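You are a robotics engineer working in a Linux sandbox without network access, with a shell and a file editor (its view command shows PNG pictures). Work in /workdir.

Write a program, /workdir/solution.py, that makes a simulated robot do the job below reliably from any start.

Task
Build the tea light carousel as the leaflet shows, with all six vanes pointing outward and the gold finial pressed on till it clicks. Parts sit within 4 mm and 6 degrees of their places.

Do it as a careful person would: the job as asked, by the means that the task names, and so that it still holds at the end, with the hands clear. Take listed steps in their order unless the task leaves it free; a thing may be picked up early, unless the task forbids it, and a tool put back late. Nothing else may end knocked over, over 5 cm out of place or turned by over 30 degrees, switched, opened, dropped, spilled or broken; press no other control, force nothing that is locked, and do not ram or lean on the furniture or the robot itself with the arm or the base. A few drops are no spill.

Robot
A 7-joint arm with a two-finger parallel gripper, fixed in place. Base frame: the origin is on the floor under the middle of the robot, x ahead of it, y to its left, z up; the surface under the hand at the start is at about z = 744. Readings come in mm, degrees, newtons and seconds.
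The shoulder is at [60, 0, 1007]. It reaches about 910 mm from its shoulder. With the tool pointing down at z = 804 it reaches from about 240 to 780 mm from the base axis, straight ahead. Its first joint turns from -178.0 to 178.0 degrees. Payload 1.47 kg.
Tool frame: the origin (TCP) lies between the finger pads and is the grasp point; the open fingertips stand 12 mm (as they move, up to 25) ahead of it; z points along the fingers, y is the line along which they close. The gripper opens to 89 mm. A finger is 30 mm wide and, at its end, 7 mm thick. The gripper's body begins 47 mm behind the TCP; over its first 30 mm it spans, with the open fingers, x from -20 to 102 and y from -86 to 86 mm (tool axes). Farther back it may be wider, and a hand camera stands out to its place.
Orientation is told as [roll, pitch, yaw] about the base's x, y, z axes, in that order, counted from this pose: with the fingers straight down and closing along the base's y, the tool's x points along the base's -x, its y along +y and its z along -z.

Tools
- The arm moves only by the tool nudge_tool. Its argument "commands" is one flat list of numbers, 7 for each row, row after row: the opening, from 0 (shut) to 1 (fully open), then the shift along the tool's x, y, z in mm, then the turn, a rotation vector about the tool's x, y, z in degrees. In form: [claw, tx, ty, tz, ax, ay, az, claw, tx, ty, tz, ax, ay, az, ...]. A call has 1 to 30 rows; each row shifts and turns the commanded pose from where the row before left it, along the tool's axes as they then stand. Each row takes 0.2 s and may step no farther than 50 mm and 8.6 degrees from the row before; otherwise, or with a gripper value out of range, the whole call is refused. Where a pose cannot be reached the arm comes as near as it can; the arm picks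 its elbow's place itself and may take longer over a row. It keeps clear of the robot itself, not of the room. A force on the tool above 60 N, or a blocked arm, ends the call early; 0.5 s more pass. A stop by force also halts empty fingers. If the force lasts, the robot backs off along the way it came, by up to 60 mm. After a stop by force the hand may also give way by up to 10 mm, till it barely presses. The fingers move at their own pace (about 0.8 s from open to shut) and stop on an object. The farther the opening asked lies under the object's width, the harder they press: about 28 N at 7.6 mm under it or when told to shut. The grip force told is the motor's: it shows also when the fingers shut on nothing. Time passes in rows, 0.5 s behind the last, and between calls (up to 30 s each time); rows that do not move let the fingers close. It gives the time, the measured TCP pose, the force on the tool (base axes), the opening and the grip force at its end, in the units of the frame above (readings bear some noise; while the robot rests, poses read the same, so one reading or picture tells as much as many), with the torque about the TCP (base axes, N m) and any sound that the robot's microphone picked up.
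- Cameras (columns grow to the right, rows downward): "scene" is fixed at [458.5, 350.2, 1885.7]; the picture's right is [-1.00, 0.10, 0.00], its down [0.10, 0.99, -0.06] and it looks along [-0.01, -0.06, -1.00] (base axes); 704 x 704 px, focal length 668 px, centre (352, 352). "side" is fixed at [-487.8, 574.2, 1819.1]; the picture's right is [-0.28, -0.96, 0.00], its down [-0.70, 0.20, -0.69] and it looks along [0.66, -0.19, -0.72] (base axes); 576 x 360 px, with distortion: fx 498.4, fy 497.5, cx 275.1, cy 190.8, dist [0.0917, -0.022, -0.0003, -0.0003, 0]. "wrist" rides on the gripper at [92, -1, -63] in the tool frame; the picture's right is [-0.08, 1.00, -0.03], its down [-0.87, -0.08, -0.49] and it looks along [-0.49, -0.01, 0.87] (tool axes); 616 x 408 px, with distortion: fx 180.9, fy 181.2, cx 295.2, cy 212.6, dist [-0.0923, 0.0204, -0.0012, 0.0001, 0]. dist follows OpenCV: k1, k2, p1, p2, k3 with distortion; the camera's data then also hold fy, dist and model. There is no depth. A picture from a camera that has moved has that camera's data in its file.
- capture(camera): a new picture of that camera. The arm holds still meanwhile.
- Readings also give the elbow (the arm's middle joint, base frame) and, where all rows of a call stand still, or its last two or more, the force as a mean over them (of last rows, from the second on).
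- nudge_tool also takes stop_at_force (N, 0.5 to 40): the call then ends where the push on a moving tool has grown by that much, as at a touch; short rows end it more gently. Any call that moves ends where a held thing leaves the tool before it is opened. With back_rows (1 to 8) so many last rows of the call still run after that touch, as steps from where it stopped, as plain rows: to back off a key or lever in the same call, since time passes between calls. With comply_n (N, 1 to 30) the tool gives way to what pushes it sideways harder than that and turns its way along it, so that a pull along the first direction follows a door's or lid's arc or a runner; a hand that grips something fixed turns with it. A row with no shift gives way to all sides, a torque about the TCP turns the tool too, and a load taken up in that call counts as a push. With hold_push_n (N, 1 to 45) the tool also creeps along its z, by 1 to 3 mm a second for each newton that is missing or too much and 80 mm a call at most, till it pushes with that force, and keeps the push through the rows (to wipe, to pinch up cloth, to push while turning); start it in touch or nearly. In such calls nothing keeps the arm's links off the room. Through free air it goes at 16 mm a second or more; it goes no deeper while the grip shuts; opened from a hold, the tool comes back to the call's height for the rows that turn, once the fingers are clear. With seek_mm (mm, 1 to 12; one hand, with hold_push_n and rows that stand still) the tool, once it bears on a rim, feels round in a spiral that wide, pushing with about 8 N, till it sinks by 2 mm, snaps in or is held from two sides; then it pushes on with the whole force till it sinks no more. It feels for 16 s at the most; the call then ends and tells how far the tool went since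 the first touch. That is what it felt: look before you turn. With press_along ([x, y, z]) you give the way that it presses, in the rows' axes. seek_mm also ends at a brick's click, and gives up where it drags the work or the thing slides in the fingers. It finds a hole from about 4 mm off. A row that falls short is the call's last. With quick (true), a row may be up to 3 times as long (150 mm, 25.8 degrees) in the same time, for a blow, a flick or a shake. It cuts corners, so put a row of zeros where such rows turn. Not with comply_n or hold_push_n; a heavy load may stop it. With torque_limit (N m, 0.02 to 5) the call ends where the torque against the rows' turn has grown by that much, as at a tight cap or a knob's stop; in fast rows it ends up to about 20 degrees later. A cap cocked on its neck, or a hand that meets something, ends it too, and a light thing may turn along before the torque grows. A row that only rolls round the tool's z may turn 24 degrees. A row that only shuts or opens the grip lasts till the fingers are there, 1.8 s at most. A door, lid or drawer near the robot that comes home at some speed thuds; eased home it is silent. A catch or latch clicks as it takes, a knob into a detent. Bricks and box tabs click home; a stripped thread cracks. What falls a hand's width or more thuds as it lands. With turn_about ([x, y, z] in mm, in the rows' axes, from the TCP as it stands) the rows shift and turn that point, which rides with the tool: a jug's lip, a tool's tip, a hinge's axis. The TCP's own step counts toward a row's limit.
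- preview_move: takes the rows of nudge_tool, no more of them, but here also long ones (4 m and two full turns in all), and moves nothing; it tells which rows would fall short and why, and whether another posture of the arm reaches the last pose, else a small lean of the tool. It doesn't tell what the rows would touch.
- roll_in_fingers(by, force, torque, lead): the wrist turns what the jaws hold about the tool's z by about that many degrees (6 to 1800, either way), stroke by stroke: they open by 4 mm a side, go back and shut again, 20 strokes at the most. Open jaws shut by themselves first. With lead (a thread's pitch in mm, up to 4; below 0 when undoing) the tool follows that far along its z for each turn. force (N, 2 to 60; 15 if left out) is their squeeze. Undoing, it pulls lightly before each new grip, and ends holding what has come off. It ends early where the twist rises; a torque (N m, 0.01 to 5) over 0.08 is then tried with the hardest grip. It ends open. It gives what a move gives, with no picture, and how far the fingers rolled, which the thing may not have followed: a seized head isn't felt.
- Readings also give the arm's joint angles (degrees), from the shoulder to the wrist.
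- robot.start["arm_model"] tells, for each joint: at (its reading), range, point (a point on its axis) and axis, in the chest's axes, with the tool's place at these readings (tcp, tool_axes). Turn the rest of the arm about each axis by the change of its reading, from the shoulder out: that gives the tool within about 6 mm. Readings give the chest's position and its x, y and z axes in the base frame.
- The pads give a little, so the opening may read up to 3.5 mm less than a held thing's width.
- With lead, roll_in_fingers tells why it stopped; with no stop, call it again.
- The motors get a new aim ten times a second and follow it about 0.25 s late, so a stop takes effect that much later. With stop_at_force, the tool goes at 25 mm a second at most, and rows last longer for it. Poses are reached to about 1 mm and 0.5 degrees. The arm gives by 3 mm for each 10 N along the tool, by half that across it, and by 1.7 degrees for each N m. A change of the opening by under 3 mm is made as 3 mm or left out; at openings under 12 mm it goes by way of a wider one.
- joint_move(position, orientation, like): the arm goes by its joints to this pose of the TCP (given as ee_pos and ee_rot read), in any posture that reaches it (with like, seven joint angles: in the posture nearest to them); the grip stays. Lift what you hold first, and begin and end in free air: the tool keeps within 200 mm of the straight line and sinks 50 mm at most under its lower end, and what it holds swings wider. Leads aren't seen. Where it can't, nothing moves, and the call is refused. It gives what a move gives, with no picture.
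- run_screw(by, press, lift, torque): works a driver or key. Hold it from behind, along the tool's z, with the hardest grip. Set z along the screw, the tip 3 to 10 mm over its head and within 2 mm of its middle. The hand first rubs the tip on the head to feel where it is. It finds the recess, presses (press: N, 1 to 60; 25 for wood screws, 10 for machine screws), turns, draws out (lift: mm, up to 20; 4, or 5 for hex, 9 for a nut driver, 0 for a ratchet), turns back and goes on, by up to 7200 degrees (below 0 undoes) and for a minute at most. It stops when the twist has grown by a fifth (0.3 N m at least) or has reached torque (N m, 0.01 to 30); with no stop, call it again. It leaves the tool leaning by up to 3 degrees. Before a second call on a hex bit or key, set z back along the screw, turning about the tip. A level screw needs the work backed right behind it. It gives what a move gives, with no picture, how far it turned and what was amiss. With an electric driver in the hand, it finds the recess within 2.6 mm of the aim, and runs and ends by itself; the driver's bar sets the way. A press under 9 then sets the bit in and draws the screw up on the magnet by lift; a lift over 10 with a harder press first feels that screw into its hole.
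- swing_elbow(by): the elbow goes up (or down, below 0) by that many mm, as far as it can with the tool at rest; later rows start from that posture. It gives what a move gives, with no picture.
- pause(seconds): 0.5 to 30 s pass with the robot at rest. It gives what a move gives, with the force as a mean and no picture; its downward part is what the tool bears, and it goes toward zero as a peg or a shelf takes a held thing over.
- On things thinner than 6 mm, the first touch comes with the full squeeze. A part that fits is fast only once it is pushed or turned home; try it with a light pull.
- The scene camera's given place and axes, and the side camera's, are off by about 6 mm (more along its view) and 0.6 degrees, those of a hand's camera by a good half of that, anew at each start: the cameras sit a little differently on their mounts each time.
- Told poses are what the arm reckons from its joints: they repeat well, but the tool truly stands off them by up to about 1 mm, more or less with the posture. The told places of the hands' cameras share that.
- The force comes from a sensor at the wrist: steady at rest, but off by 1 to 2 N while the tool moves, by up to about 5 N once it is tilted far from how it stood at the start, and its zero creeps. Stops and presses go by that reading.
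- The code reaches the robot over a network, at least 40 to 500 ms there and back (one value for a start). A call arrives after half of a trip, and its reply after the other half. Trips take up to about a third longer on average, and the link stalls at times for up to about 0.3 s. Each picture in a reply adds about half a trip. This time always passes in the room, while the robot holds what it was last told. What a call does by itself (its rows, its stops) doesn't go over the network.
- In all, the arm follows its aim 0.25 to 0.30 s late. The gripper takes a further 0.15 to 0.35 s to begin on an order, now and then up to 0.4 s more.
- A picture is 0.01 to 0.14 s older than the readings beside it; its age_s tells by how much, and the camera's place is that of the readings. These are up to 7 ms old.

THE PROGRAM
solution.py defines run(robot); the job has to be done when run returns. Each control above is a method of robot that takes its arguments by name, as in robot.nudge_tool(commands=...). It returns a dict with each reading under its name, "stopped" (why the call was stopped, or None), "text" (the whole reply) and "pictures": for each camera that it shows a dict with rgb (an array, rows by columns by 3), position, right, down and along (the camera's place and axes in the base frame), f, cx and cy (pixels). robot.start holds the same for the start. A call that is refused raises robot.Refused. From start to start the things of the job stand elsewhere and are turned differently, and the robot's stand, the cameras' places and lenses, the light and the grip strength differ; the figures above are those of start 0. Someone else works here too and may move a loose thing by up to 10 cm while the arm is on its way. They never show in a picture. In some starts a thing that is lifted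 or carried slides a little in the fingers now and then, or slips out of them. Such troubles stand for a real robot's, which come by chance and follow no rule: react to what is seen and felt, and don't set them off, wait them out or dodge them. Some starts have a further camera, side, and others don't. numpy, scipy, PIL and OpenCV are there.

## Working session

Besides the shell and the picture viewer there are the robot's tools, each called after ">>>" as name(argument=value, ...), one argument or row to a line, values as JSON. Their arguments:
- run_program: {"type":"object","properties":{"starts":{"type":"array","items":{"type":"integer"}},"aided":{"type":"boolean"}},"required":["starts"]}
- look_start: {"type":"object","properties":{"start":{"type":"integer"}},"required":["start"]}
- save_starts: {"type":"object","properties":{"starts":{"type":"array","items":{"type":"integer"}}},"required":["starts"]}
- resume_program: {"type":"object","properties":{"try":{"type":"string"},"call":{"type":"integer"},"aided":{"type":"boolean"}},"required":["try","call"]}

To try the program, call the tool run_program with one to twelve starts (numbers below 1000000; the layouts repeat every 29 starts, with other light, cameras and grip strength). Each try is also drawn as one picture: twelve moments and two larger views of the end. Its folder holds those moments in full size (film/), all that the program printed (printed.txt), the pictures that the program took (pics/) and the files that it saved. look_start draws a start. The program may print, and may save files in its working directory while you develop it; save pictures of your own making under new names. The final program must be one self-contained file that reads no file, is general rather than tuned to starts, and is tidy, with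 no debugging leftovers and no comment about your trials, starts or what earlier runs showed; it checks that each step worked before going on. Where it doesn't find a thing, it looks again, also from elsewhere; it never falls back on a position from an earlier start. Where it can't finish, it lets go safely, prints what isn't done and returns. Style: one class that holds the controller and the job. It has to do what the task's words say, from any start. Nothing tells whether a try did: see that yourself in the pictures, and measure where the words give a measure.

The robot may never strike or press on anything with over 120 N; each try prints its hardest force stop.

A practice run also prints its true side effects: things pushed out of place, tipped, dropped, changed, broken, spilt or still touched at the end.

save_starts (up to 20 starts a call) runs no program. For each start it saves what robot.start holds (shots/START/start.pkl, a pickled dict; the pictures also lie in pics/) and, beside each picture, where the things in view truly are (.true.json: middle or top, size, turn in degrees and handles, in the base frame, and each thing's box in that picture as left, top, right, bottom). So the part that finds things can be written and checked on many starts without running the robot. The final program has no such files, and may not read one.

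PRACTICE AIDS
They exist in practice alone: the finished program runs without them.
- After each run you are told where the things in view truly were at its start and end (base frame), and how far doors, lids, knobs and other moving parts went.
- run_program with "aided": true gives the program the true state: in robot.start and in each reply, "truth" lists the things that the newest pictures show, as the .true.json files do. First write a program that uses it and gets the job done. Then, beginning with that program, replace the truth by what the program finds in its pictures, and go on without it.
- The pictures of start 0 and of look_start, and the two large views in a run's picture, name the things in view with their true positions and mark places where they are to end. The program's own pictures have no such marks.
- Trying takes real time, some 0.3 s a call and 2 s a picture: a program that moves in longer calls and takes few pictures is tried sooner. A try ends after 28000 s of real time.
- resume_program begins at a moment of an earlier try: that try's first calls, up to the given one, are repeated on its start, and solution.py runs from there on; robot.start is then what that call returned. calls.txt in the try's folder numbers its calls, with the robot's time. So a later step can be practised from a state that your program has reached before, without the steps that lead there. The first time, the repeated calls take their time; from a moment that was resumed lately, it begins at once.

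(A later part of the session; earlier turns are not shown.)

```bash
cd /workdir; cat dev/job3.py
```

```text
    # ---- Planning ----

    @cached_property
    def grasps_of_vanes(self):
        return vane_grasps(self.kinds["vane"].shape)

    def grasps(self, name, pose):
        return self.grasps_of_vanes if name == "vane" else round_grasps(name, self.scale, pose.R[2, 2] < 0.7)

    def seat_pose(self, name, slot):
        seat = STEPS[name]
        turned = Pose(R=rz(360 * slot / self.kinds[name].count))
        return self.the(seat.bearer).pose @ turned @ Pose(self.scale * np.array([seat.orbit, 0, seat.height]))

    def free_slots(self, name):
        return sorted(set(range(self.kinds[name].count)) - {thing.slot for thing in self.all(name)})

    @staticmethod
    def spins(name, grasp):
        """The grasp, turned about the part's axis in all the ways that come to the same."""
        return [grasp._replace(pose=Pose(R=rz(a)) @ grasp.pose) for a in range(0, 360, 15 if name in ROUND else 360)]

    def plan_placing(self, name, grasp, least=1.0):
        """The cost, slot and tool pose of the best way to seat a part held by that grasp.

        Far slots go first, while there is room, and no peg of the turntable is left on the far side."""
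        ways, options = [], []
        for slot, spun in product(self.free_slots(name), self.spins(name, grasp)):
            seat = self.seat_pose(name, slot)
            pose, outward = seat.raised(grasp.short) @ spun.pose, unit(seat.p - self.arm.shoulder)
            cost = -(seat.p - self.the(STEPS[name].bearer).pose.p) @ (outward * [1, 1, 0]) / 10
            if name == "turntable":
                cost = (wrap(azimuth_of((pose @ grasp.pose.inv()).R[:, 0]) - azimuth_of(outward) - 45, 90) / 12) ** 2
            ways.append((slot, pose))
            options.append((pose, grasp.width + RELEASE, cost))
        cost, index = self.choose(options, lift=STEPS[name].depth * self.scale + 40, least=least)
        return (cost, *ways[index]) if index is not None else (cost, None, None)

    def plan_picking(self, thing, for_seating=True):
        """The cost and the grasp of the best way to pick a thing up, so that it can also be seated if asked."""
        grasps = [grasp for grasp in self.grasps(thing.name, thing.pose) if grasp.firm or not for_seating]
        ways = [(number, spun) for number, grasp in enumerate(grasps) for spun in self.spins(thing.name, grasp)]
        poses = [thing.pose @ grasp.pose for _, grasp in ways]
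        costs = [grasp.cost + apart(pose, self.tool)[1] / 300 for pose, (_, grasp) in zip(poses, ways)]

        @lru_cache(maxsize=None)
        def placing(number):
            return self.plan_placing(thing.name, grasps[number])[0] if for_seating else 0

        cost, index = self.choose([(pose, grasp.opening, cost) for pose, (_, grasp), cost in zip(poses, ways, costs)],
                                  thing, further=lambda index: placing(ways[index][0]))
        return cost, None if index is None else ways[index][1]

    # ---- Handling ----

    def approach(self, thing, for_seating):
        """Brings the open fingers over a thing and looks at it from two places.

        Gives the grasp (None if there is none), whether it allows seating, and the pictures."""
        views = []
        while True:
            for direct in (True, False) if for_seating else (False,):
                grasp = self.plan_picking(thing, direct)[1]
                if grasp:
                    break
            if grasp:
                over, self.opening = above(thing.pose @ grasp.pose, 65), grasp.opening
                distance, angle = apart(over, self.tool)
            if views and (not grasp or distance < 20 and angle < 8):
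                return grasp, direct, views
            if len(views) > 2:
                self.travel(over)
                return grasp, direct, views
            if not grasp:
                over = self.viewpoint(thing.middle, 190, azimuth_of(thing.middle - self.arm.shoulder), -25)
                if not over:
                    raise Trouble(f"the {thing.name} cannot be reached")
            if not views:
                views.append(self.look_from_beside(over))
            self.travel(over)
            views.append(self.look())
            if not self.recognise(thing, views):
                self.miss(thing)
            self.check_neighbours(thing, views[-1])

    def grip(self, thing, grasp, views):
        """Comes down on a thing, looks once more and shuts the fingers on it."""
        self.glide(above(thing.pose @ grasp.pose, 65), above(thing.pose @ grasp.pose, 20), pace=15)
        views, tilt = views[-2:] + [self.look()], {"vane": 2.5, "spindle": 0.7}.get(thing.name, 0.1)
        result = fit(views, thing.kind.shape, thing.pose, [2, 2, 0.8, tilt, tilt, 2], self.blockers(thing))
        if result.supports[-1] < 0.2:
            self.miss(thing)
        thing.move_to(result.pose)
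        pose = thing.pose @ grasp.pose
        if not self.feel((above(pose, 16), 4), (above(pose, 4), 4), (pose, 1.5)):
            if apart(pose, self.tool)[0] > 3.5:
                raise Trouble(f"the fingers met something on their way to the {thing.name}")
        self.set_fingers(grasp.width - SQUEEZE if thing.name == "tea light" else 0)
        if not max(-7, -0.5 * grasp.width) < self.width - grasp.width < 3.5 or self.reply["grip_force"] < 1.2:
            self.set_fingers(grasp.opening)
            raise Trouble(f"the fingers missed the {thing.name}")

    def pick(self, thing, grasp, views):
        self.grip(thing, grasp, views)
        self.held, self.grasp, self.in_hand, self.hold = thing, grasp, self.tool.inv() @ thing.pose, None
        if thing.name == "vane" and 8 < self.width < 2.1 * STEM_HALF * self.scale:
            self.in_hand = squared(self.in_hand)
        self.look_at_hold()
        if thing.name == "spindle" and thing.pose.R[2, 2] > 0.9:
            self.feel((self.aim.shifted((SPINDLE_FOOT + 3) * thing.pose.R[:, 2]), 4), force=15)
        self.glide(self.aim.raised(45), pace=6)

    def let_go(self, opening, rise):
        self.held = None
        self.set_fingers(opening)
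        self.glide(above(self.aim, 15), above(self.aim, rise), pace=12)

    def carrying(self, target, like):
        """The tool pose that brings the held part to a target; a round part stays turned as in the pose like."""
        if self.held.name in ROUND:
            R = target.R.T @ like.R @ self.in_hand.R
            target = target @ Pose(R=rz(azimuth_of([R[0, 0] + R[1, 1], R[1, 0] - R[0, 1]])))
        return target @ self.in_hand.inv()

    def place(self):
        """Seats the held part and checks that it sits there."""
        thing, seat = self.held, STEPS[self.held.name]
        bearer, depth = self.the(seat.bearer), seat.depth * self.scale
        held_as = self.grasp._replace(pose=self.in_hand.inv(), short=self.grasp.short + 1)
        _, slot, planned = self.plan_placing(thing.name, held_as, least=0.1)
        if planned is None:
            raise Trouble(f"there is no room to seat the {thing.name} as it is held")

        def over(height, aside=(0, 0)):
            return beside(self.carrying(self.seat_pose(thing.name, slot) @ Pose(height * UP), planned), *aside)

        self.travel(over(depth + 40))
        for asides in SEARCH:
            views = []
            for pose in list(self.lookouts(bearer, over(depth + 40))):
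                self.glide(over(depth + 40), pose, pace=25)
                views.append(self.look_at_hold())
            self.measure_bearer(bearer, views)
            self.glide(over(depth + 40), over(depth + 20), over(depth + 12), over(depth + 7), pace=25)
            self.measure_bearer(bearer, views + [self.look_at_hold()])
            if any(self.insert(partial(over, aside=aside), depth) for aside in asides):
                break
        else:
            raise Trouble(f"the {thing.name} did not go in")
        seated, left = over(0) @ self.in_hand, (self.tool.p - over(0).p)[2]
        self.let_go(self.grasp.width + RELEASE, depth + 40)
        self.check_seat(thing, seated, left)

    def insert(self, over, depth):
        """Lowers the held part by feel, slowly at the mouth and at the bottom. Tells whether it went in."""
        def left():
            return (self.tool.p - over(0).p)[2]

        end = self.grasp.short or -2
        legs = [(over(depth + 3), 2), (over(max(depth - 5, end)), 1.2)]
        if depth > end + 15:
            legs.append((over(end + 6), 5))
        if not self.feel(*legs, (over(end), 1.5)) and end + 4.5 < left() < depth - 2:
            self.feel((over(end), 1.5), force=9)
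        enough = 3 if self.held.name == "vane" else max(0.62 * depth, min(depth - 10, 25), self.grasp.short + 2)
        if left() < enough:
            return True
        self.glide(self.aim.raised(3), over(depth + 4), pace=8)
        return False

    def check_seat(self, thing, seated, left):
        """Looks whether a part that was let go so far above its seat now sits there; if not, it stays a loose one."""
        bearer = self.the(STEPS[thing.name].bearer)
        thing.move_to(seated.raised(max(left, 0)))
        views, before = [self.look(), self.look_from_beside(self.aim)], bearer.pose.p
        if bearer.name == "hub":
            self.measure_bearer(bearer, views)
        seated = seated.shifted(bearer.pose.p - before)
        fits = [fit(views, thing.kind.shape, seated.raised(height), [1.5, 1.5, 1.5, 4, 4, 4], self.blockers(thing))
                for height in np.arange(0, max(left, 0) + 4, 3)]
        result = best((each.support - 0.01 * (each.pose.p - seated.p)[2], each) for each in fits)[1]
        thing.move_to(result.pose)
        self.report("  seat", result.support, (seated.inv() @ result.pose).p, turn_of(seated.R.T @ result.pose.R))
        if result.support > 0.3:
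            self.count_as_built(thing)

    def slot_under(self, thing):
        """The free slot that a part is in line with, the seat's pose and the part's height over it."""
        for slot in self.free_slots(thing.name):
            seat = self.seat_pose(thing.name, slot)
            if thing.name in ROUND:
                seat = seat @ Pose(R=rz(azimuth_of(seat.R.T @ thing.pose.R[:, 0])))
            off, tilt = seat.inv()(thing.pose.p), apart(seat, thing.pose)[1]
            if np.hypot(*off[:2]) < 4 and off[2] > -4 and tilt < 12:
                return slot, seat, off[2] + 0.3 * tilt * (thing.name == "tea light")
        return None, None, np.inf

    def count_as_built(self, thing):
        """Counts a part as built in if it sits in a free slot. Tells whether it does."""
        slot, seat, height = self.slot_under(thing)
        if height < (0.75 * STEPS["finial"].depth if thing.name == "finial" else 3.4):
            thing.move_to(seat)
            thing.bearer, thing.slot = self.the(STEPS[thing.name].bearer), slot
            thing.bearer.riders.append(thing)
        return thing.bearer is not None

    def push_home(self, thing, grasp, views):
        """Grips a part that sticks part way in its seat and pushes it down; a pull might take its bearer along."""
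        seat = self.slot_under(thing)[1]
        self.grip(thing, grasp, views)
        self.feel((self.aim.raised((seat.p - thing.pose.p)[2] - 2), 1.2), force=10)
        self.let_go(grasp.width + RELEASE, 60)
        self.check_seat(thing, seat, (thing.pose.p - seat.p)[2])

    def free_spots(self, radius):
        """Some roomy places on the table, in easy reach."""
        scored = []
        for azimuth, distance in product(range(-110, 111, 4), range(340, 601, 30)):
            spot = (self.arm.shoulder + distance * toward(azimuth)) * [1, 1, 0] + self.level * UP
            room = min(self.inside_table(spot) - 20, *(thing.distance(spot[None], np.zeros(1), radius + 70)
                                                       for thing in self.things if thing is not self.held))
            if room > radius + 12:
                scored.append((abs(distance - 480) / 6 + np.linalg.norm(spot - self.tool.p) / 25 - room, spot))
        spots = []
        for _, spot in sorted(scored, key=lambda each: each[0]):
            if all(np.linalg.norm(spot - other) > 60 for other in spots):
                spots.append(spot)
        return spots[:5]

    def ways_to_put_down(self, thing):
        """How a part may be let go on the table and how it then lies, the most useful way first.

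        A vane that is held from below is stood on its blade's end, from where it tips onto its peg."""
        rests = [rest for rest in thing.kind.rests if rest.p[2] < 25]
        if thing.name != "vane":
            return [(rest, rest) for rest in sorted(rests, key=lambda rest: -rest.R[2, 2] * thing.pose.R[2, 2])]
        steep = [(thing.kind.grounded(resting(0, pitch, -30)), rests[0]) for pitch in (35, 42, 50, 58, 66, 72)]
        return [(rest, rest) for rest in rests[:2]] + steep + [(rest, rest) for rest in rests[2:]]

    def put_down(self):
        """Lays the held part on a free spot, turned so that it is easy to pick up again."""
        thing, kind = self.held, self.held.kind
        places = [Pose(spot, rz(yaw)) for spot in self.free_spots(kind.shape.radius) for yaw in range(0, 360, 15)]

        def tool_poses(rest, grasp):
            upright = min(self.spins(thing.name, grasp), key=lambda spun: (rest @ spun.pose).R[2, 2])
            return [place @ kind.centred(rest) @ upright.pose for place in places]

        for offered, rest in self.ways_to_put_down(thing) if places else ():
            easiest = min(self.grasps(thing.name, rest), key=lambda grasp: grasp.cost + 12 * (rest @ grasp.pose).R[2, 2])
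            later = tool_poses(rest, easiest)
            costs = 2 * self.arm.solve([pose.p for pose in later], [pose.R for pose in later])[1] + np.arange(len(later)) / 100
            poses = tool_poses(offered, self.grasp._replace(pose=self.in_hand.inv()))
            opening = self.grasp.opening if offered is rest else 45
            index = self.choose([(pose.raised(2), opening, cost) for pose, cost in zip(poses, costs)])[1]
            if index is not None:
                break
        else:
            raise Trouble(f"there is no room to put the {thing.name} down")
        self.travel(poses[index].raised(65))
        self.feel((poses[index].raised(10), 5), (poses[index], 1.5), force=3)
        thing.move_to(places[index] @ kind.centred(rest))
        self.let_go(opening, 65)

    def push_clear(self, thing):
        """Pushes a part that cannot be gripped where it lies into easier reach, with the shut fingertips."""
        points, ways, options = thing.pose(thing.kind.shape.edges[::3, 0]), [], []

        def room(shift):
            gaps = [other.distance(points + shift, np.zeros(len(points)), 45) for other in self.things if other is not thing]
            return min(self.inside_table(thing.middle + shift), *gaps)

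        for heading in range(0, 360, 15):
            way, floor = toward(heading), max(points[:, 2].min(), self.level)
            rooms = [room(by * way) for by in (15, 30, 50, 70)]
            reach = np.hypot(*(thing.middle + 70 * way - self.arm.shoulder)[:2])
            cost = abs(reach - 480) / 8 - rooms[-1] / 4 - min(*rooms, 4)
            rear = ((points - thing.middle) @ way)[np.abs((points - thing.middle) @ toward(heading + 90)) < 15].min()
            for turned, lean, back in product(range(0, 360, 45), (0, -15, -30, -45), (12, 25, 45)) if min(rooms) > -12 else ():
                tip = Pose([*(thing.middle + (rear - back) * way)[:2], floor + 4 - lean / 4], hand(heading + turned, lean))
                ways.append((60 + back) * way)
                options.append((tip @ Pose(-tip_ahead(0) * UP), 0, cost - lean / 15))

        def on_the_way(index):
            return max(self.choose([(options[index][0].shifted(share * ways[index]), 0, 0)], thing)[0] for share in (0.3, 0.65, 1))

        index = self.choose(options, further=on_the_way)[1] if options else None
        if index is None:
            raise Trouble(f"the {thing.name} cannot be reached")
        start, self.opening = options[index][0], 0
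        self.travel(start.raised(65))
        if self.feel((start.raised(20), 5), (start, 2.5)):
            self.feel((start.shifted(ways[index]), 3), force=8)
        self.glide(self.aim.shifted(-8 * unit(ways[index])), self.aim.raised(65), pace=12, exactly=False)
        self.things.remove(thing)
        self.survey([thing.name])

    def press_finial(self):
        """Presses the finial's ball with the shut fingertips, harder and harder, until it clicks."""
        finial = self.the("finial")
        ball = finial.pose([0, 0, (FINIAL_TOP - BALL_RADIUS) * self.scale])
        outward = azimuth_of(ball - self.arm.shoulder)
        options = []
        for turned, lean in product(range(0, 360, 15), (0, 8, -8)):
            pose = Pose(ball, hand(outward + turned, lean)) @ Pose(-(tip_ahead(0) + BALL_RADIUS * self.scale) * UP)
            options.append((pose, 0, abs(wrap(turned, 180)) / 20 + abs(lean) / 4 + apart(pose, self.tool)[1] / 200))
        index = self.choose(options, finial)[1]
        if index is None:
            raise Trouble("the finial cannot be reached")
        pose, self.opening = options[index][0], 0
        self.travel(pose.raised(35))
        if self.feel((pose.raised(5), 5), (pose.raised(-6), 1.2), force=3):
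            raise Trouble("the finial is not on the hub")
        for force in (10, 18, 26, 34, 40, 45):
            if not self.clicked:
                self.follow([self.aim] * 6, hold_push_n=force, press_along=(-UP @ self.aim.R).tolist())
        self.follow([self.aim.raised(by) for by in (10, 20, 30, 45, 45, 45)])
        self.aim = self.tool
        if not self.clicked:
            raise Trouble("the finial did not click")

    def turn_bearer(self, name):
        """Turns the turntable or the hub by one of its riders, so that a free slot comes within reach."""
        bearer = self.the(STEPS[name].bearer)
        free = self.seat_pose(name, self.free_slots(name)[0]).p - bearer.pose.p
        angle = np.copysign(50, wrap(azimuth_of(free) - azimuth_of(bearer.pose.p - self.arm.shoulder)))
        rider = min((thing for thing in bearer.riders if thing.name == name), key=self.reach_to)
        grasp, _, views = self.approach(rider, False)
        if not grasp:
            raise Trouble(f"the {bearer.name} cannot be turned")
        self.grip(rider, grasp, views)
        hold = bearer.pose.inv() @ self.aim
        self.follow([bearer.pose @ Pose(R=rz(a)) @ hold for a in np.linspace(0, angle, 20)], stop_at_force=8)
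        bearer.move_to(self.aim @ hold.inv())
        self.let_go(grasp.width + RELEASE, 65)

    # ---- The job ----

    def reach_to(self, thing):
        return np.linalg.norm(thing.middle - self.arm.shoulder)

    def within_reach(self, name):
        """Whether a free slot can be reached with one of the usual grasps."""
        grasps = sorted((grasp for grasp in self.grasps(name, Pose()) if grasp.firm), key=lambda grasp: grasp.cost)
        return any(np.isfinite(self.plan_placing(name, grasp)[0]) for grasp in grasps[:20])

    def build_in(self, name):
        """Brings one part of that name nearer to its place. One on or next to the carousel goes first."""
        if self.held:
            return self.place() if self.grasp.firm else self.put_down()
        if len(self.all(name)) < self.kinds[name].count and self.failures < 2 or not self.loose(name):
            raise Trouble(f"a {name} was not found")
        base = self.the("base")

        def off_base(thing):
            return np.hypot(*(thing.middle - base.middle)[:2]) - base.kind.shape.radius

        loose = sorted(self.loose(name), key=lambda thing: (min(off_base(thing), 70), self.reach_to(thing)))
        astray = off_base(loose[0]) < 0
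        if name in ("tree", "vane") and not astray and len(loose) < len(self.all(name)) and not self.within_reach(name):
            return self.turn_bearer(name)
        thing = loose[0 if astray else max(self.failures - 1, 0) % len(loose)]
        grasp, direct, views = self.approach(thing, True)
        if self.count_as_built(thing):
            return None
        if grasp and name != "tea light" and self.slot_under(thing)[2] < STEPS[name].depth * self.scale - 2:
            return self.push_home(thing, grasp, views)
        if not grasp:
            return self.push_clear(thing)
        self.pick(thing, grasp, views)
        return self.place() if direct else self.put_down()

    def next_step(self):
        """The words for the first step that is not done, and its action."""
        if not self.calibrated:
            return "finding the base", self.prepare
        for name in STEPS:
            if self.free_slots(name):
                return f"{name} ({len(self.free_slots(name))} to go)", partial(self.build_in, name)
            if name == "finial" and not self.clicked:
                return "pressing the finial on", self.press_finial
        return None

    def prepare(self):
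        self.things = []
        self.survey(("leaflet", "base", "block", "spindle"))
        self.calibrate()
        self.calibrated, self.things = True, self.all("base")
        self.survey(self.kinds)

    def recover(self):
        """Draws the hand back, puts down what it holds and looks at the table afresh."""
        with suppress(Trouble):
            self.feel((above(self.aim, 50), 5), force=12)
        if self.held:
            with suppress(Trouble):
                self.put_down()
        if self.calibrated and not self.held:
            with suppress(Trouble):
                self.survey([name for name in STEPS if self.free_slots(name)][:1])

    def withdraw(self):
        """Lowers what is still held till it touches, lets go and parks the arm."""
        if self.held:
            with suppress(Trouble):
                self.feel((self.aim.raised(self.level - self.aim.p[2]), 3), force=3)
                self.let_go(self.grasp.opening, 65)
        for pose in self.parking_places():
            with suppress(Trouble):
                return self.travel(pose)

    def run(self):
        tries, failures = Counter(), Counter()
        while step := self.next_step():
            words, action = step
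            tries[words] += 1
            self.failures = failures[words]
            if tries[words] > TRIES:
                print(f"Not done: {words} and the steps after it.")
                break
            try:
                action()
            except Trouble as trouble:
                print(f"{words}: {trouble}.")
                self.failures = failures[words] = failures[words] + 1
                self.recover()
        self.withdraw()
```

```bash
cd /workdir; cat dev/view.py; cat dev/dbg.py; cat dev/x dev/q dev/w dev/ends; cat dev/tl.py
```

```text
def sample(image, pixels):
    """Bilinear values of an image at pixels of any array shape."""
    flat = np.asarray(pixels, np.float32).reshape(-1, 2)
    padded = np.zeros((-(-max(len(flat), 1) // 1024) * 1024, 2), np.float32)
    padded[:len(flat)] = flat
    values = cv2.remap(image, padded.reshape(-1, 1024, 2), None, cv2.INTER_LINEAR, borderMode=cv2.BORDER_REPLICATE)
    return values.reshape(len(padded), -1)[:len(flat)].reshape(np.shape(pixels)[:-1] + image.shape[2:])


def crop(image, corner, size):
    """A window of an image, with zeros beyond its border."""
    shift = np.array([[1, 0, -corner[0]], [0, 1, -corner[1]]], float)
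    return cv2.warpAffine(image, shift, (int(size[0]), int(size[1])), flags=cv2.INTER_NEAREST)


def grown(mask, by):
    return cv2.dilate(mask.astype(np.uint8), cv2.getStructuringElement(cv2.MORPH_ELLIPSE, (2 * by + 1,) * 2)) > 0


class View:
    """One picture with its camera; the columns of R are right, down and along."""

    def __init__(self, picture):
        self.rgb = np.asarray(picture["rgb"], np.float32)
        self.size = np.array(self.rgb.shape[1::-1])
        self.at = np.array(picture["position"], float)
        self.R = Rotation.from_matrix(np.stack([picture[k] for k in ("right", "down", "along")], 1)).as_matrix()
        self.f = np.array([picture["f"], picture.get("fy", picture["f"])], float)
        self.centre = np.array([picture["cx"], picture["cy"]], float) - 0.5
        self.dist = np.array(picture.get("dist", np.zeros(5)), float)
        radii = np.linspace(0, 3, 301)
        bent = radii * (1 + radii**2 * (self.dist[0] + radii**2 * (self.dist[1] + radii**2 * self.dist[4])))
        sound = np.cumprod((np.gradient(bent, radii) > 0.3) & (bent < 0.9 * self.size.max() / self.f[0])) > 0
        self.widest = radii[sound][-1]
        self.robot = []

    def moved(self, pose):
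        other = copy.copy(self)
        other.at, other.R = pose.p, pose.R
        return other

    @property
    def pose(self):
        return Pose(self.at, self.R)

    def behind(self, blockers):
        """The same picture with more that stands in the way."""
        other = copy.copy(self)
        other.robot = [*self.robot, *blockers]
        return other

    def within(self, frame):
        """The same picture with everything told in another frame."""
        other = self.moved(frame.inv() @ self.pose)
        other.robot = [(shape, frame.inv() @ pose) for shape, pose in self.robot]
        return other

    def project(self, points):
        c = (points - self.at) @ self.R
        depth = np.maximum(c[..., 2], np.hypot(c[..., 0], c[..., 1]) / 6 + 1e-6)
        x, y = c[..., 0] / depth, c[..., 1] / depth
        k1, k2, p1, p2, k3 = self.dist
        r2 = np.minimum(x * x + y * y, self.widest**2)
        k = 1 + r2 * (k1 + r2 * (k2 + r2 * k3))
        bent = np.stack([x * k + 2 * p1 * x * y + p2 * (r2 + 2 * x * x),
                         y * k + p1 * (r2 + 2 * y * y) + 2 * p2 * x * y], -1)
        return bent * self.f + self.centre

    def rays(self, pixels):
        bent = ((np.asarray(pixels, float) - self.centre) / self.f).reshape(-1, 1, 2)
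        xy = cv2.undistortPointsIter(bent, np.eye(3), self.dist, None, None, (cv2.TERM_CRITERIA_COUNT, 20, 0))[:, 0]
        return unit(np.c_[xy, np.ones(len(xy))] @ self.R.T)

    def on_level(self, pixels, z):
        """Where the pixels' rays come down to a height; far away for those that do not."""
        rays = self.rays(pixels)
        return self.at + rays * (abs(self.at[2] - z) / np.maximum(-rays[:, 2:], 1e-3))

    def shows(self, points, border=4):
        pixels = self.project(points)
        ahead = (points - self.at) @ self.R[:, 2] > 8
        return ahead & ((pixels >= border) & (pixels < self.size - 1 - border)).all(-1)

    def pixels_per_mm(self, point):
        return self.f[0] / max((point - self.at) @ self.R[:, 2], 40)

    @cached_property
    def paints(self):
        """For each colour class, how likely each pixel is of it."""
        logs = np.log(cv2.GaussianBlur(self.rgb, (0, 0), 0.7) + 4)
        tones = np.dstack([logs[..., 0] - logs[..., 1], logs[..., 2] - logs[..., 1], logs[..., 1]])
        some = tones[::3, ::3].reshape(-1, 3)
        green = some[(some[:, 0] + 0.35 * some[:, 1] < -0.11) & (some[:, 1] > -0.55) & (some[:, 2] > 3.4)]
        tones -= np.median(green, 0) if len(green) > 200 else np.array([-0.18, -0.25, 4.45], np.float32)
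        odds = {}
        for name, mean, spread in PAINTS:
            away = (((tones - np.float32(mean)) / np.float32(spread)) ** 2).sum(2)
            odds[name] = odds.get(name, 0) + (1 + away / 12) ** -7.5 / np.float32(np.prod(spread))
        odds["white"] += 1e3 * (self.rgb.min(2) > 232)
        total = sum(odds.values()) + 1e-12
        paints = {name: odd / total for name, odd in odds.items()}
        near_gold = np.minimum(1, 4 * cv2.GaussianBlur(paints["gold"], (0, 0), 2.5))
        paints["gold"], paints["wood"] = paints["gold"] + paints["wood"] * near_gold, paints["wood"] + 0.7 * paints["gold"]
        return paints

    def painted(self, paint):
        """The picture with nothing in it but one colour's patches."""
        other = copy.copy(self)
        other.rgb = np.dstack([200 * (self.paints[paint] > 0.3)] * 3).astype(np.float32)
        other.rgb = cv2.GaussianBlur(cv2.morphologyEx(other.rgb, cv2.MORPH_CLOSE, np.ones((9, 9))), (0, 0), 1)
        return other

    def table_mask(self):
        felt = cv2.morphologyEx((self.paints["table"] > 0.5).astype(np.uint8), cv2.MORPH_OPEN, np.ones((9, 9)))
        _, labels, stats, _ = cv2.connectedComponentsWithStats(felt)
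        areas, mask = stats[1:, cv2.CC_STAT_AREA], np.zeros_like(felt)
        if len(areas):
            large = np.isin(labels, 1 + np.flatnonzero(areas > 0.1 * areas.max()))
            cv2.fillConvexPoly(mask, cv2.convexHull(cv2.findNonZero(large.astype(np.uint8))), 1)
        return mask > 0

    def balls_mask(self, centres, radii):
        mask = np.zeros(self.size[::-1], np.uint8)
        for centre, radius in zip(centres, radii):
            cv2.circle(mask, self.project(centre).astype(int).tolist(), int(radius * self.pixels_per_mm(centre)), 1, -1)
        return mask > 0

    def outline(self, bodies, pose, pad=0):
        """The mask of convex bodies, given by their points, and the pixel of its corner."""
        hulls = [np.clip(self.project(pose(points)), -200, self.size + 200) for points in bodies]
        corner = np.floor(np.vstack(hulls).min(0)).astype(int) - pad
        size = np.ceil(np.vstack(hulls).max(0)).astype(int) + pad + 1 - corner
        fine = np.zeros(3 * size[::-1], np.uint8)
        for hull in hulls:
            cv2.fillConvexPoly(fine, cv2.convexHull(np.round(3 * (hull - corner) + 1).astype(np.int32)), 1)
        return fine[1::3, 1::3] > 0, corner

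    def covered_by(self, solids, pose, grow):
        bodies = [np.vstack([solid.corners, solid.edges[::5, 0]]) for solid in solids]
        bodies = [points[unit(pose(points) - self.at) @ self.R[:, 2] > 0.15] for points in bodies]
        if not any(map(len, bodies)):
            return np.zeros(self.size[::-1], bool)
        mask, corner = self.outline(filter(len, bodies), pose, grow)
        return crop(grown(mask, grow).astype(np.uint8), -corner, self.size) > 0

    def gripper_mask(self, grow):
        shape, pose = self.robot[0]
        return self.covered_by(shape.solids, pose, grow)

    def lacks(self, thing, hidden, least):
        """Whether a thing's place shows, and less than the least share of it has the thing's colour."""
        mask, corner = self.outline(thing.kind.face, thing.pose)
        shown = mask & (crop((~hidden).astype(np.uint8), corner, mask.shape[::-1]) > 0)
        paint = crop(self.paints[thing.kind.paint], corner, mask.shape[::-1])
        return shown.sum() > 0.5 * mask.sum() and paint[shown].mean() < least

    def slide(self, kind, pose, likeness, reach):
        """Slides a thing on its level to where its colour fills its outline best; gives the score too."""
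        middle = pose(np.vstack(kind.face).mean(0))
        zoom = self.pixels_per_mm(middle)
        rim, reach = int(np.clip(4 * zoom, 2, 6)), int(np.ceil(reach * zoom))
        mask, corner = self.outline(kind.face, pose, rim)
        ring = grown(mask, rim) & ~mask
        kernel = (mask / max(mask.sum(), 1) - 0.7 * ring / max(ring.sum(), 1)).astype(np.float32)
        window = crop(likeness, corner - reach, np.array(mask.shape[::-1]) + 2 * reach)
        _, score, _, best = cv2.minMaxLoc(cv2.matchTemplate(window, kernel, cv2.TM_CCORR))
        pixel = self.project(middle)
        before, after = self.on_level([pixel, pixel + best - reach], middle[2])
        return score, pose.shifted((after - before) * [1, 1, 0])

    def match_edges(self, points, tangents, reach):
        """For model edge points: the picture's nearest edge as an offset along a normal, a weight, a polarity."""
        pixels = self.project(points)
        along = unit(self.project(points + 0.2 * tangents) - pixels)
        across = along[:, ::-1] * [1, -1]
        span = np.ceil(2 * reach + 1.5)
        steps = np.arange(-span, span + 0.1, 0.5)
        grid = (pixels[:, None, None] + steps[:, None, None] * across[:, None, None]
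                + np.array([-1.0, 0, 1])[:, None] * along[:, None, None])
        colours = sample(self.rgb, grid).mean(2)
        change = colours[:, 2:] - colours[:, :-2]
        grey = change.mean(2)
        slope = np.sqrt(grey**2 + 2 * ((change - grey[..., None]) ** 2).sum(2))
        steps, before, here, after = steps[2:-2], slope[:, :-2], slope[:, 1:-1], slope[:, 2:]
        merit = np.where((here >= before) & (here > after), here / (here + 15), 0) * np.exp(-0.5 * (steps / reach) ** 2)
        peak = np.arange(len(points)), merit.argmax(1)
        a, b, c = before[peak], here[peak], after[peak]
        offset = steps[peak[1]] + 0.25 * np.clip((c - a) / np.maximum(2 * b - a - c, 1e-6), -1, 1)
        weight = np.clip((b - 3) / 9, 0, 1) * (merit[peak] > 0)
        pairs = cKDTree(pixels).query_pairs(4.0, output_type="ndarray")
        i, j = pairs.T
        apart = np.abs(((pixels[i] - pixels[j]) * across[i]).sum(1))
        alone = np.ones(len(points))
        alone[pairs[(np.abs((along[i] * along[j]).sum(1)) > 0.9) & (apart > 0.8) & (apart < 2.8)]] = 0.3
        return offset, across, weight, alone, grey[:, 1:-1][peak] / np.maximum(b, 1e-6)

    def edge_motion(self, points, across, pivot):
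        """Pixels that edge points move along their normals for a twist of their body."""
        pixels = self.project(points)
        pull = np.stack([((self.project(points + 0.01 * e) - pixels) * across).sum(1) / 0.01 for e in np.eye(3)], 1)
        return np.hstack([pull, np.radians(np.cross(points - pivot, pull))])

    def best_turn(self, kind, pose, blockers, shape=None):
        """The turn of a round thing about its axis at which its holes, pegs, rings or, in its shape, riders show."""
        shape, period, scores = shape or kind.shape, 360 if shape else kind.period, []
        angles = np.arange(-period / 2, period / 2, 2.5)
        for turned in (pose @ Pose(R=rz(angle)) for angle in angles):
            index = shape.seen_edges(turned, self, [*self.robot, *blockers], shape.paints != kind.paint)
            if len(index) < 12:
                scores.append(0)
                continue
            offset, _, weight, _, _ = self.match_edges(turned(shape.edges[index, 0]), shape.edges[index, 1] @ turned.R.T, 1.5)
            scores.append((weight * np.exp(-((offset / 1.5) ** 2))).sum() / (len(index) + 10))
        return pose @ Pose(R=rz(angles[np.argmax(scores - np.abs(angles) / 5000)]))

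    def search(self, kind, likeness, level, near=None, reach=np.inf):
        """Scored poses for a kind of thing at the patches of its colour, the best for each patch and way of lying."""
        count, labels, stats, middles = cv2.connectedComponentsWithStats((likeness > 0.5).astype(np.uint8))
        found = []
        for stat, middle in zip(stats[1:], middles[1:]):
            for rest in kind.rests if stat[cv2.CC_STAT_AREA] >= 12 else ():
                centre = rest(max(kind.face, key=lambda points: np.ptp(points, axis=0).sum()).mean(0))
                spot = self.on_level([middle], level + centre[2])[0]
                if np.linalg.norm(spot - self.at) > 2500 or near is not None and np.linalg.norm((spot - near)[:2]) > reach:
                    continue

                def lying(yaw):
                    return Pose(spot, rz(yaw)) @ rest.shifted(-centre)

                if not 0.3 < stat[cv2.CC_STAT_AREA] / max(self.outline(kind.face, lying(0))[0].sum(), 1) < 5:
                    continue
                yaws = kind.yaws(rest, spot)
                tries = [self.slide(kind, lying(yaw), likeness, 4 + 0.4 * kind.shape.radius) for yaw in yaws]
                pose = best(tries)[1]
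                pivot = pose(kind.shape.middle)
                turns = [Pose(pivot, rz(a)) @ pose.shifted(-pivot) for a in ([0] if len(yaws) == 1 else range(-6, 7, 2))]
                found.append(best(self.slide(kind, p, likeness, 8) for p in turns))
        return found


def fit(views, shape, pose, spread, blockers=(), prior=None, reaches=(3, 2, 1.5, 1, 1)):
    """Lays a shape's edges on those in the pictures.

    spread is how far each twist may stray from the prior, or a matrix whose columns are such twists.
    The support is the share of the edges that the pictures bear out; supports tells it for each."""
    prior, stiffness = prior or pose, 25 * np.eye(7)
    spread = np.diag(spread) if np.ndim(spread) == 1 else spread
    stiffness[:6, :6] = np.linalg.inv(spread @ spread.T)
    for step, reach in enumerate(reaches):
        if step % 2 == 0:
            seen = [shape.seen_edges(pose, view, [*view.robot, *blockers]) for view in views]
        information = stiffness.copy()
        pull = -stiffness @ np.r_[pose.p - prior.p, turn_of(pose.R @ prior.R.T), 0]
        borne, expected = np.zeros(len(views)), np.full(len(views), 5.0)
        for number, (view, index) in enumerate(zip(views, seen)):
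            if len(index) < 12:
                continue
            points = pose(shape.edges[index, 0])
            offset, across, weight, alone, polarity = view.match_edges(points, shape.edges[index, 1] @ pose.R.T, reach)
            borne[number] = (alone * weight * np.exp(-((offset / 0.8) ** 2))).sum()
            expected[number] += alone.sum()
            weight = alone * weight / (1 + (offset / (0.6 * reach)) ** 2) ** 2
            weight *= 4 * min(1, 80 / max(weight.sum(), 1))
            J = np.c_[view.edge_motion(points, across, pose.p), polarity]
            information += J.T @ (J * weight[:, None])
            pull += J.T @ (weight * offset)
        pose = pose.twisted(np.linalg.solve(information, pull)[:6])
    return Fit(pose, borne.sum() / expected.sum(), borne / expected, np.linalg.inv(information)[:6, :6])
import pickle, time, os, traceback
< truncated lines 270-273 >
... Pose(*p)
class Counting:
    def __init__(s, r): s.r, s.n, s.start, s.Refused = r, 0, r.start, r.Refused
    def __getattr__(s, name):
        def f(**k):
            try: d = getattr(s.r, name)(**k)
            except s.Refused as e: print('  REFUSED', s.n, name, str(e)[:200]); raise
            s.n += 1
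            if name == 'joint_move' and np.abs(np.array(k['position']) - d['ee_pos']).max() > 3: print('  JM', s.n, np.array(k['position']), np.array(k['orientation']), np.array(k['like']), d['text'][:400].replace('\n', ' | '))
            if name == 'capture': s.pic = d['pictures'][k['camera']]
            else:
                snd = [l for l in d['text'].split('\n') if 'sound' in l or 'heard' in l or 'click' in l]
                if d['stopped'] or snd: print('  !', s.n, (d['stopped'] or '').replace('the force on the tool changed by as much as was asked', 'touch').split('; the commanded')[0], snd, d['ft_force'])
            return d
        return f
class Dbg(Carousel):
    log = []
    def report(s, *a): print(s.robot.n, '%.0fs' % s.reply['time'], *[round(float(x), 3 if abs(x - 0.96) < 0.05 else 2) if isinstance(x, float) else x for x in a])
    def state(s):
        T = s.things
        return dict(scale=s.scale, level=s.level, table=s.table, mounts={k: P(v) for k, v in s.mounts.items()}, camera=P(s.camera), aim=P(s.aim), opening=s.opening,
            things=[(t.name, P(t.pose), t.seen_close, T.index(t.bearer) if t.bearer else None, t.slot) for t in T], in_hand=P(s.in_hand), held=T.index(s.held) if s.held else None,
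            grasp=s.grasp and (P(s.grasp[0]), *s.grasp[1:]), tool=P(s.tool), width=s.width, joints=s.joints)
    def restore(s, d):
        s.scale, s.level, s.table, s.opening = d['scale'], d['level'], d['table'], d['opening']
        s.mounts = {k: U(v) for k, v in d['mounts'].items()}; s.camera, s.aim, s.in_hand = U(d['camera']), U(d['aim']), U(d['in_hand'])
        s.kinds = make_kinds(s.scale); s.things = [Thing(s.kinds[n], U(p)) for n, p, *_ in d['things']]
        for t, (_, _, c, b, sl) in zip(s.things, d['things']):
            t.seen_close, t.slot = c, sl
            if b is not None: t.bearer = s.things[b]; t.bearer.riders.append(t)
        s.held = None if d['held'] is None else s.things[d['held']]
        s.grasp = d['grasp'] and Grasp(U(d['grasp'][0]), *d['grasp'][1:])
        s.tool, s.width, s.joints = U(d['tool']), d['width'], d['joints']
    pending = None
    def flush(s):
        if s.pending:
            s.pending['after'] = s.state()
            with open('log.pkl', 'ab') as f: pickle.dump(s.pending, f)
        s.pending = None
    def look(s, camera='wrist'):
        s.flush(); v = super().look(camera)
        s.pending = dict(n=s.robot.n, cam=camera, pic={k: x for k, x in s.robot.pic.items() if k != 'rgb'}, before=s.state(), by=traceback.extract_stack()[-2].name)
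        return v
    def follow(s, path, **o):
        s.flush()
        if s.drop and s.held:
            d = [np.hypot(*((p @ s.in_hand)(s.held.kind.shape.middle) - s.the('base').pose.p)[:2]) for p in path]
            if min(d) < s.drop:
                k = int(np.argmax(np.array(d) < s.drop)); s.drop = 0; super().follow(path[:k + 1]); was = s.opening
                s.opening = s.width + 8; super().follow([s.aim]); s.opening = was; super().follow([s.aim]); s.report('SIMDROP', d[k], s.aim.p[2] - s.level)
                return False
        return super().follow(path, **o)
    drop = 0; placed = Counter()
    def place(s):
        s.placed[s.held.name] += 1
        if s.placed[s.held.name] in DROPS.get(s.held.name, ()): s.drop = np.random.default_rng(int(s.level * 100) + s.robot.n).uniform(*NEAR)
        return super().place()
    def lookouts(s, *a):
        if s.drop: s.drop = 1e3
        return super().lookouts(*a)
    def feel(s, *l, **o):
        r = super().feel(*l, **o); s.report('  feel', r, 'off', s.tool.p - l[-1][0].p, 'F', s.reply['ft_force']); return r
    def set_fingers(s, o):
        super().set_fingers(o); s.report('  fingers', float(o), s.width, s.reply['grip_force'], 'F', s.reply['ft_force'])
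    def travel(s, goal):
        super().travel(goal); q = s.arm.solve(goal.p, goal.R)[0][0]
        if np.abs(s.joints - q)[3:].max() > 25: s.report('  travel', s.joints.round(), 'planned', q.round())
    def free_slots(s, name): return [] if name in SKIP else super().free_slots(name)
    def recognise(s, t, v, **k):
        p = t.pose; r = super().recognise(t, v, **k)
        if not k or not r: s.report('  recognise', t.name, k, r, float(s.score), t.pose.p.round(), t.pose.p - p.p, float(t.pose.R[2, 2]))
        return r
    def look_at_hold(s):
        p, h = s.in_hand, s.hold; s.gain = ()
        try: return super().look_at_hold()
        finally:
            r = bool(h) and s.hold is not h
            if r or apart(p, s.in_hand)[0] > 0.5 or apart(p, s.in_hand)[1] > 1 or s.gain and s.gain[1] < 0.45: s.report('  inhand', r, s.in_hand.p - p.p, turn_of(s.in_hand.R @ p.R.T), *s.gain)
    def measure_bearer(s, b, *a, **k):
        p = b.pose
        try: return super().measure_bearer(b, *a, **k)
        finally: s.report('  bearer', b.pose.p - p.p, turn_of(b.pose.R @ p.R.T), 'tilt', b.pose.R[:2, 2] * 57.3, s.gain)
    def plan_picking(s, t, *a, **k):
        t0 = time.process_time(); c, g = super().plan_picking(t, *a, **k)
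        R = g and (t.pose @ g.pose).R
        s.report('  plan', *a, float(c), *(('az %.0f' % azimuth_of(R[:, 0]), 'z', R[:, 2], 'gc %.1f' % g.cost) if g else ()), 'cpu %.1f' % (time.process_time() - t0)); return c, g
    def calibrate(s):
        super().calibrate(); s.report('calibrated', s.scale, s.level, s.the('base').pose.p, azimuth_of(s.the('base').pose.R[:, 0]), *[np.r_[m.p, turn_of(m.R)] for m in s.mounts.values()])
    def sight_base(s, *a):
        r = super().sight_base(*a); s.report('  sight', r.support, r.pose.p, turn_of(r.pose.R)); return r
    def build_in(s, name):
        s.report('=====', name)
        if name == UPTO: raise SystemExit
        return super().build_in(name)
    def push_clear(s, t): s.report('DRAG', t.pose.p); return super().push_clear(t)
    def put_down(s): s.report('PUTDOWN'); return super().put_down()
    def count_as_built(s, t):
        r = super().count_as_built(t); by = traceback.extract_stack()[-2].name
        if r != (by == 'check_seat'): s.report('ADOPT', by, r)
        return r
    def survey(s, *a):
        super().survey(*a); s.report('survey', {k.name: k.count - len(s.all(k.name)) for k in s.kinds.values() if k.count != len(s.all(k.name))})
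def run(robot):
    pickle.dump(dict(robot.start), open('start.pkl', 'wb')); j = Dbg(Counting(robot)); t0 = time.time()
    try: j.run()
    except (Exception, SystemExit): traceback.print_exc(limit=-3, file=__import__('sys').stdout)
    j.flush(); print('END', j.next_step() and j.next_step()[0], 'cpu', round(time.process_time()), 'real', round(time.time() - t0)); print(' \n' * 1500)
#!/bin/bash
cd /workdir; export OMP_NUM_THREADS=1
python3 -c "exec(open('/workdir/dev/tl.py').read())
$1"
#!/usr/bin/env python3
# short digest of runs: q [run numbers]
import sys,glob,re
ds=sorted(glob.glob('/workdir/runs/%s*'%(sys.argv[1] if sys.argv[1:] else sorted(glob.glob('/workdir/runs/*'))[-1].split('/')[-1][:3])))
for d in ds:
    print('##',d.split('/')[-1]);part=''
    for l in open(d+'/printed.txt'):
        l=re.sub(r' +',' ',l.rstrip());l=re.sub(r'^(\d+) \d+s',r'\1',l);w=l.split()
        if not w: continue
        nums=[float(x) for x in re.findall(r'-?\d+\.?\d*',l)];k=w[1] if len(w)>1 and w[0].isdigit() else w[0]
        if k=='=====': part=w[2][:4];continue
        if k=='!' and 'touch []' in l: continue
        if k=='sight' and nums[1]>0.55 or k=='fingers' and 'F' in l or k=='survey' and '{}' in l: continue
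        if k=='plan' and w[2]=='True': continue
        if k=='recognise' and 'True' in l and nums[1]>0.6 and abs(nums[5])+abs(nums[6])<8: continue
        if k=='feel' and ('True' in l or abs(nums[3])<3.5): continue
        if k=='inhand' and 'False' in l and max(map(abs,nums[1:7]))<2 and (len(nums)<8 or nums[-1]>0.4): continue
        if k=='inhand' and max(map(abs,nums[1:4]))<0.8 and max(map(abs,nums[4:7]))<3.5 and (len(nums)<8 or nums[-1]>0.35): continue
        if k=='REFUSED' and 'no way' in l or k=='feel' and part=='fini' and nums[3]<9: continue
        if k=='calibrated': l=l[:45]
        if k=='bearer' and max(map(abs,nums[1:7]))<2.5 and max(nums[9:])>0.5: continue
        if k=='seat' and nums[1]>0.5 and max(map(abs,nums[2:5]))<1.8 and max(map(abs,nums[5:8]))<3.3: continue
        if k=='plan' or k=='calibrated' or k=='!' and 'snap' in l or 'left the fingers' in l: continue
        if k=='seat' and nums[1]>0.4 and max(map(abs,nums[2:5]))<2.2 and max(map(abs,nums[5:8]))<5.5: continue
        if k=='bearer' and max(map(abs,nums[1:7]))<4 and max(nums[9:])>0.5: continue
        if k=='inhand' and 'True' in l and nums[-1]>0.45: continue
        if k=='feel' and -9<nums[3]<-5: continue
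        if k=='recognise' and 'reach' in l: continue
        if k=='PUTDOWN': print(part,w[0],'PD',end='; ');continue
        print(part,re.sub(r'stopped in row \d+: the held thing ','',l)[:150])
#!/usr/bin/env python3
# w run start from to : prints between call numbers
import sys,re,glob
r,s,a,b=sys.argv[1:5];n=0
for l in open(glob.glob(f'/workdir/runs/{int(r):03d}_start{s}')[0]+'/printed.txt'):
    m=re.match(r'(?:  ! )?(\d+) ',l);n=int(m.group(1)) if m else n
    if int(a)<=n<=int(b) and l.strip() and 'touch []' not in l: print(re.sub(r'^(\d+) \d+s',r'\1',re.sub(' +',' ',l.strip()))[:160])
#!/usr/bin/env python3
# montage of the last film frame round the carousel
import sys,glob,cv2,numpy as np
sys.path.insert(0,'/workdir/dev')
from mont import mont
ims=[]
for d in sorted(glob.glob('/workdir/runs/%03d_*'%int(sys.argv[1]))):
    im=cv2.imread(sorted(glob.glob(d+'/film/*.png'))[-1]);f=im.astype(float)+1
    m=((f[...,2]/f[...,1]>1.7)&(f[...,0]/f[...,1]>0.7)&(f[...,2]>70)).astype(np.uint8)
    m=cv2.morphologyEx(m,cv2.MORPH_CLOSE,np.ones((25,25)));n,l,s,c=cv2.connectedComponentsWithStats(m)
    k=1+np.argmax(s[1:,4]*(s[1:,2:4].max(1)<220)/(100+np.linalg.norm(c[1:]-352,axis=1)));x,y=c[k]
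    z=2.0;im=cv2.warpAffine(im,np.array([[z,0,190-z*x],[0,z,200-z*y]]),(380,380),flags=cv2.INTER_CUBIC)
    cv2.putText(im,d.split('_')[-1],(3,14),0,0.5,(0,255,255));ims.append(im)
cv2.imwrite('/workdir/v/a.png',mont(ims,min(4,len(ims))))
import sys,pickle,json
sys.path.insert(0,'/workdir/dev')
from mont import mont
import mk
open('/tmp/prod.py','w').write(mk.prod());exec(compile(mk.prod(),'/tmp/prod.py','exec'))
np.set_printoptions(suppress=True,precision=2,linewidth=200)
def rect(v,o,a,b,ra,rb,k=4,grid=10,gain=1):
    A,Bb=np.meshgrid(np.arange(ra[0],ra[1],1/k),np.arange(rb[1],rb[0],-1/k))
    px=v.project(o+A[...,None]*a+Bb[...,None]*b).astype(np.float32)
    im=cv2.remap(v.rgb,px[...,0],px[...,1],cv2.INTER_CUBIC)
    im=(255*(np.clip(im,0,255)/255)**gain).astype(np.uint8)[:,:,::-1].copy()
    for x in range(int(np.ceil(ra[0]/grid))*grid,ra[1],grid):
        for y in range(int(np.ceil(rb[0]/grid))*grid,rb[1],grid):
            cv2.circle(im,(int((x-ra[0])*k),int((rb[1]-y)*k)),1,(255,255,0) if x and y else (255,0,255),-1)
    st=grid*int(np.ceil(35/(grid*k)))
    for x in range(int(np.ceil(ra[0]/st))*st,ra[1],st): cv2.putText(im,str(x),(int((x-ra[0])*k)-8,im.shape[0]-3),0,0.35,(0,255,255))
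    for y in range(int(np.ceil(rb[0]/st))*st,rb[1],st): cv2.putText(im,str(y),(0,int((rb[1]-y)*k)+4),0,0.35,(0,255,255))
    return im
def V(d): return View(list(d['pictures'].values())[0])
import glob
exec(open('/workdir/dev/dbg.py').read())
class Run:
    def __init__(s,n):
        s.d=sorted(glob.glob('/workdir/runs/%03d_start%s'%(n if isinstance(n,tuple) else (n,'*'))))[-1];s.L={}
        with open(s.d+'/log.pkl','rb') as f:
            try:
                while 1: e=pickle.load(f);s.L[e['n']]=e
            except EOFError: pass
        s.start=pickle.load(open(s.d+'/start.pkl','rb'));s.n=0
        s.files=[f for f in sorted(glob.glob(s.d+'/pics/*.png'),key=lambda f:int(f.split('/')[-1].split('_')[0]))][-len(s.L):]
    def at(s,n,when='before',cls=None):
        e=s.L[n];j=(cls or Dbg)(s);j.restore(e[when]);s.n=n
        f=f"{s.d}/pics/{n:03d}_{e['cam']}.png"
        if not os.path.exists(f) or np.abs(np.array(json.load(open(f[:-3]+'json'))['position'])-e['pic']['position']).max()>0.11: f=s.files[list(s.L).index(n)]
        v=View(dict(e['pic'],rgb=cv2.imread(f)[:,:,::-1]));told=v.pose
        v=v.moved(v.pose@U(e['before']['mounts'][e['cam']]));v.told=told;v.robot=[(gripper_shape(round(j.width)),j.tool)]
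        return j,v
def overlay(v,items,c,half,size=460,gain=0.8):
    k=size/(2*half);c=np.array(c,float);M=np.array([[k,0,size/2-k*c[0]],[0,k,size/2-k*c[1]]])
    im=cv2.warpAffine(v.rgb,M,(size,size),flags=cv2.INTER_CUBIC);im=(255*(np.clip(im,0,255)/255)**gain).astype(np.uint8)[:,:,::-1].copy()
    for i,(sh,p) in enumerate(items):
        for q in (v.project(p(sh.edges[sh.seen_edges(p,v,items[:i]+items[i+1:]),0]))@M[:,:2].T+M[:,2]).round().astype(int):
            if (q>=0).all() and (q<size-1).all(): im[q[1],q[0]:q[0]+2]=(255,255,0)
    return im
def show(r,ns,size=400,cols=4,when='after',what=None,mm=None):
    R=Run(r);ims=[]
    for n in ns:
        j,v=R.at(n,when);items=[(t.kind.shape,j.tool@j.in_hand if t is j.held else t.pose) for t in j.things]+v.robot
        T=[t for t in j.things if t.name==what] if what else j.things
        if R.L[n]['cam']=='scene' and not what: c,half=v.size/2,v.size[0]/2
        else:
            pt=(j.tool@j.in_hand).p if j.held and not what else min(T,key=lambda t:np.linalg.norm(t.middle-j.tool([0,0,50]))).middle
            c,half=v.project(pt),min((mm or 55)*v.pixels_per_mm(pt),300)
        im=overlay(v,items,c,half,size);cv2.putText(im,str(n),(3,14),0,0.5,(0,255,255));ims.append(im)
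    cv2.imwrite('/workdir/v/a.png',mont(ims,min(cols,len(ims))))
COL=dict(table=(40,70,40),green=(0,255,0),red=(0,0,255),wood=(255,128,0),brown=(128,0,128),gold=(0,255,255),white=(255,255,255),grey=(90,90,90))
def lab(v): return np.array(list(COL.values()),np.uint8)[np.dstack([v.paints[k] for k in COL]).argmax(2)]
def built(j,upto,tt=0,hb=0,skip=None):
    base=j.the('base');out=azimuth_of(base.pose.p-j.arm.shoulder)
    for name in STEPS:
        for slot in j.free_slots(name):
            if name==upto and (skip is None or slot==skip): continue
            p=j.seat_pose(name,slot)
            if name in('turntable','hub'): p=Pose(p.p,rz(out+(tt if name=='turntable' else hb)))
            t=Thing(j.kinds[name],p);t.bearer,t.slot=j.the(STEPS[name].bearer),slot;j.things.append(t)
        if name==upto: break
def many(specs,size=400,cols=4):
    """specs: (run,start,n,what,mm[,when])"""
    ims=[]
    for r,st,n,what,mm,*w in specs:
        show((r,st),[n],size,what=what,mm=mm,when=w[0] if w else 'after');ims.append(cv2.imread('/workdir/v/a.png'))
    cv2.imwrite('/workdir/v/a.png',mont(ims,min(cols,len(ims))))
```

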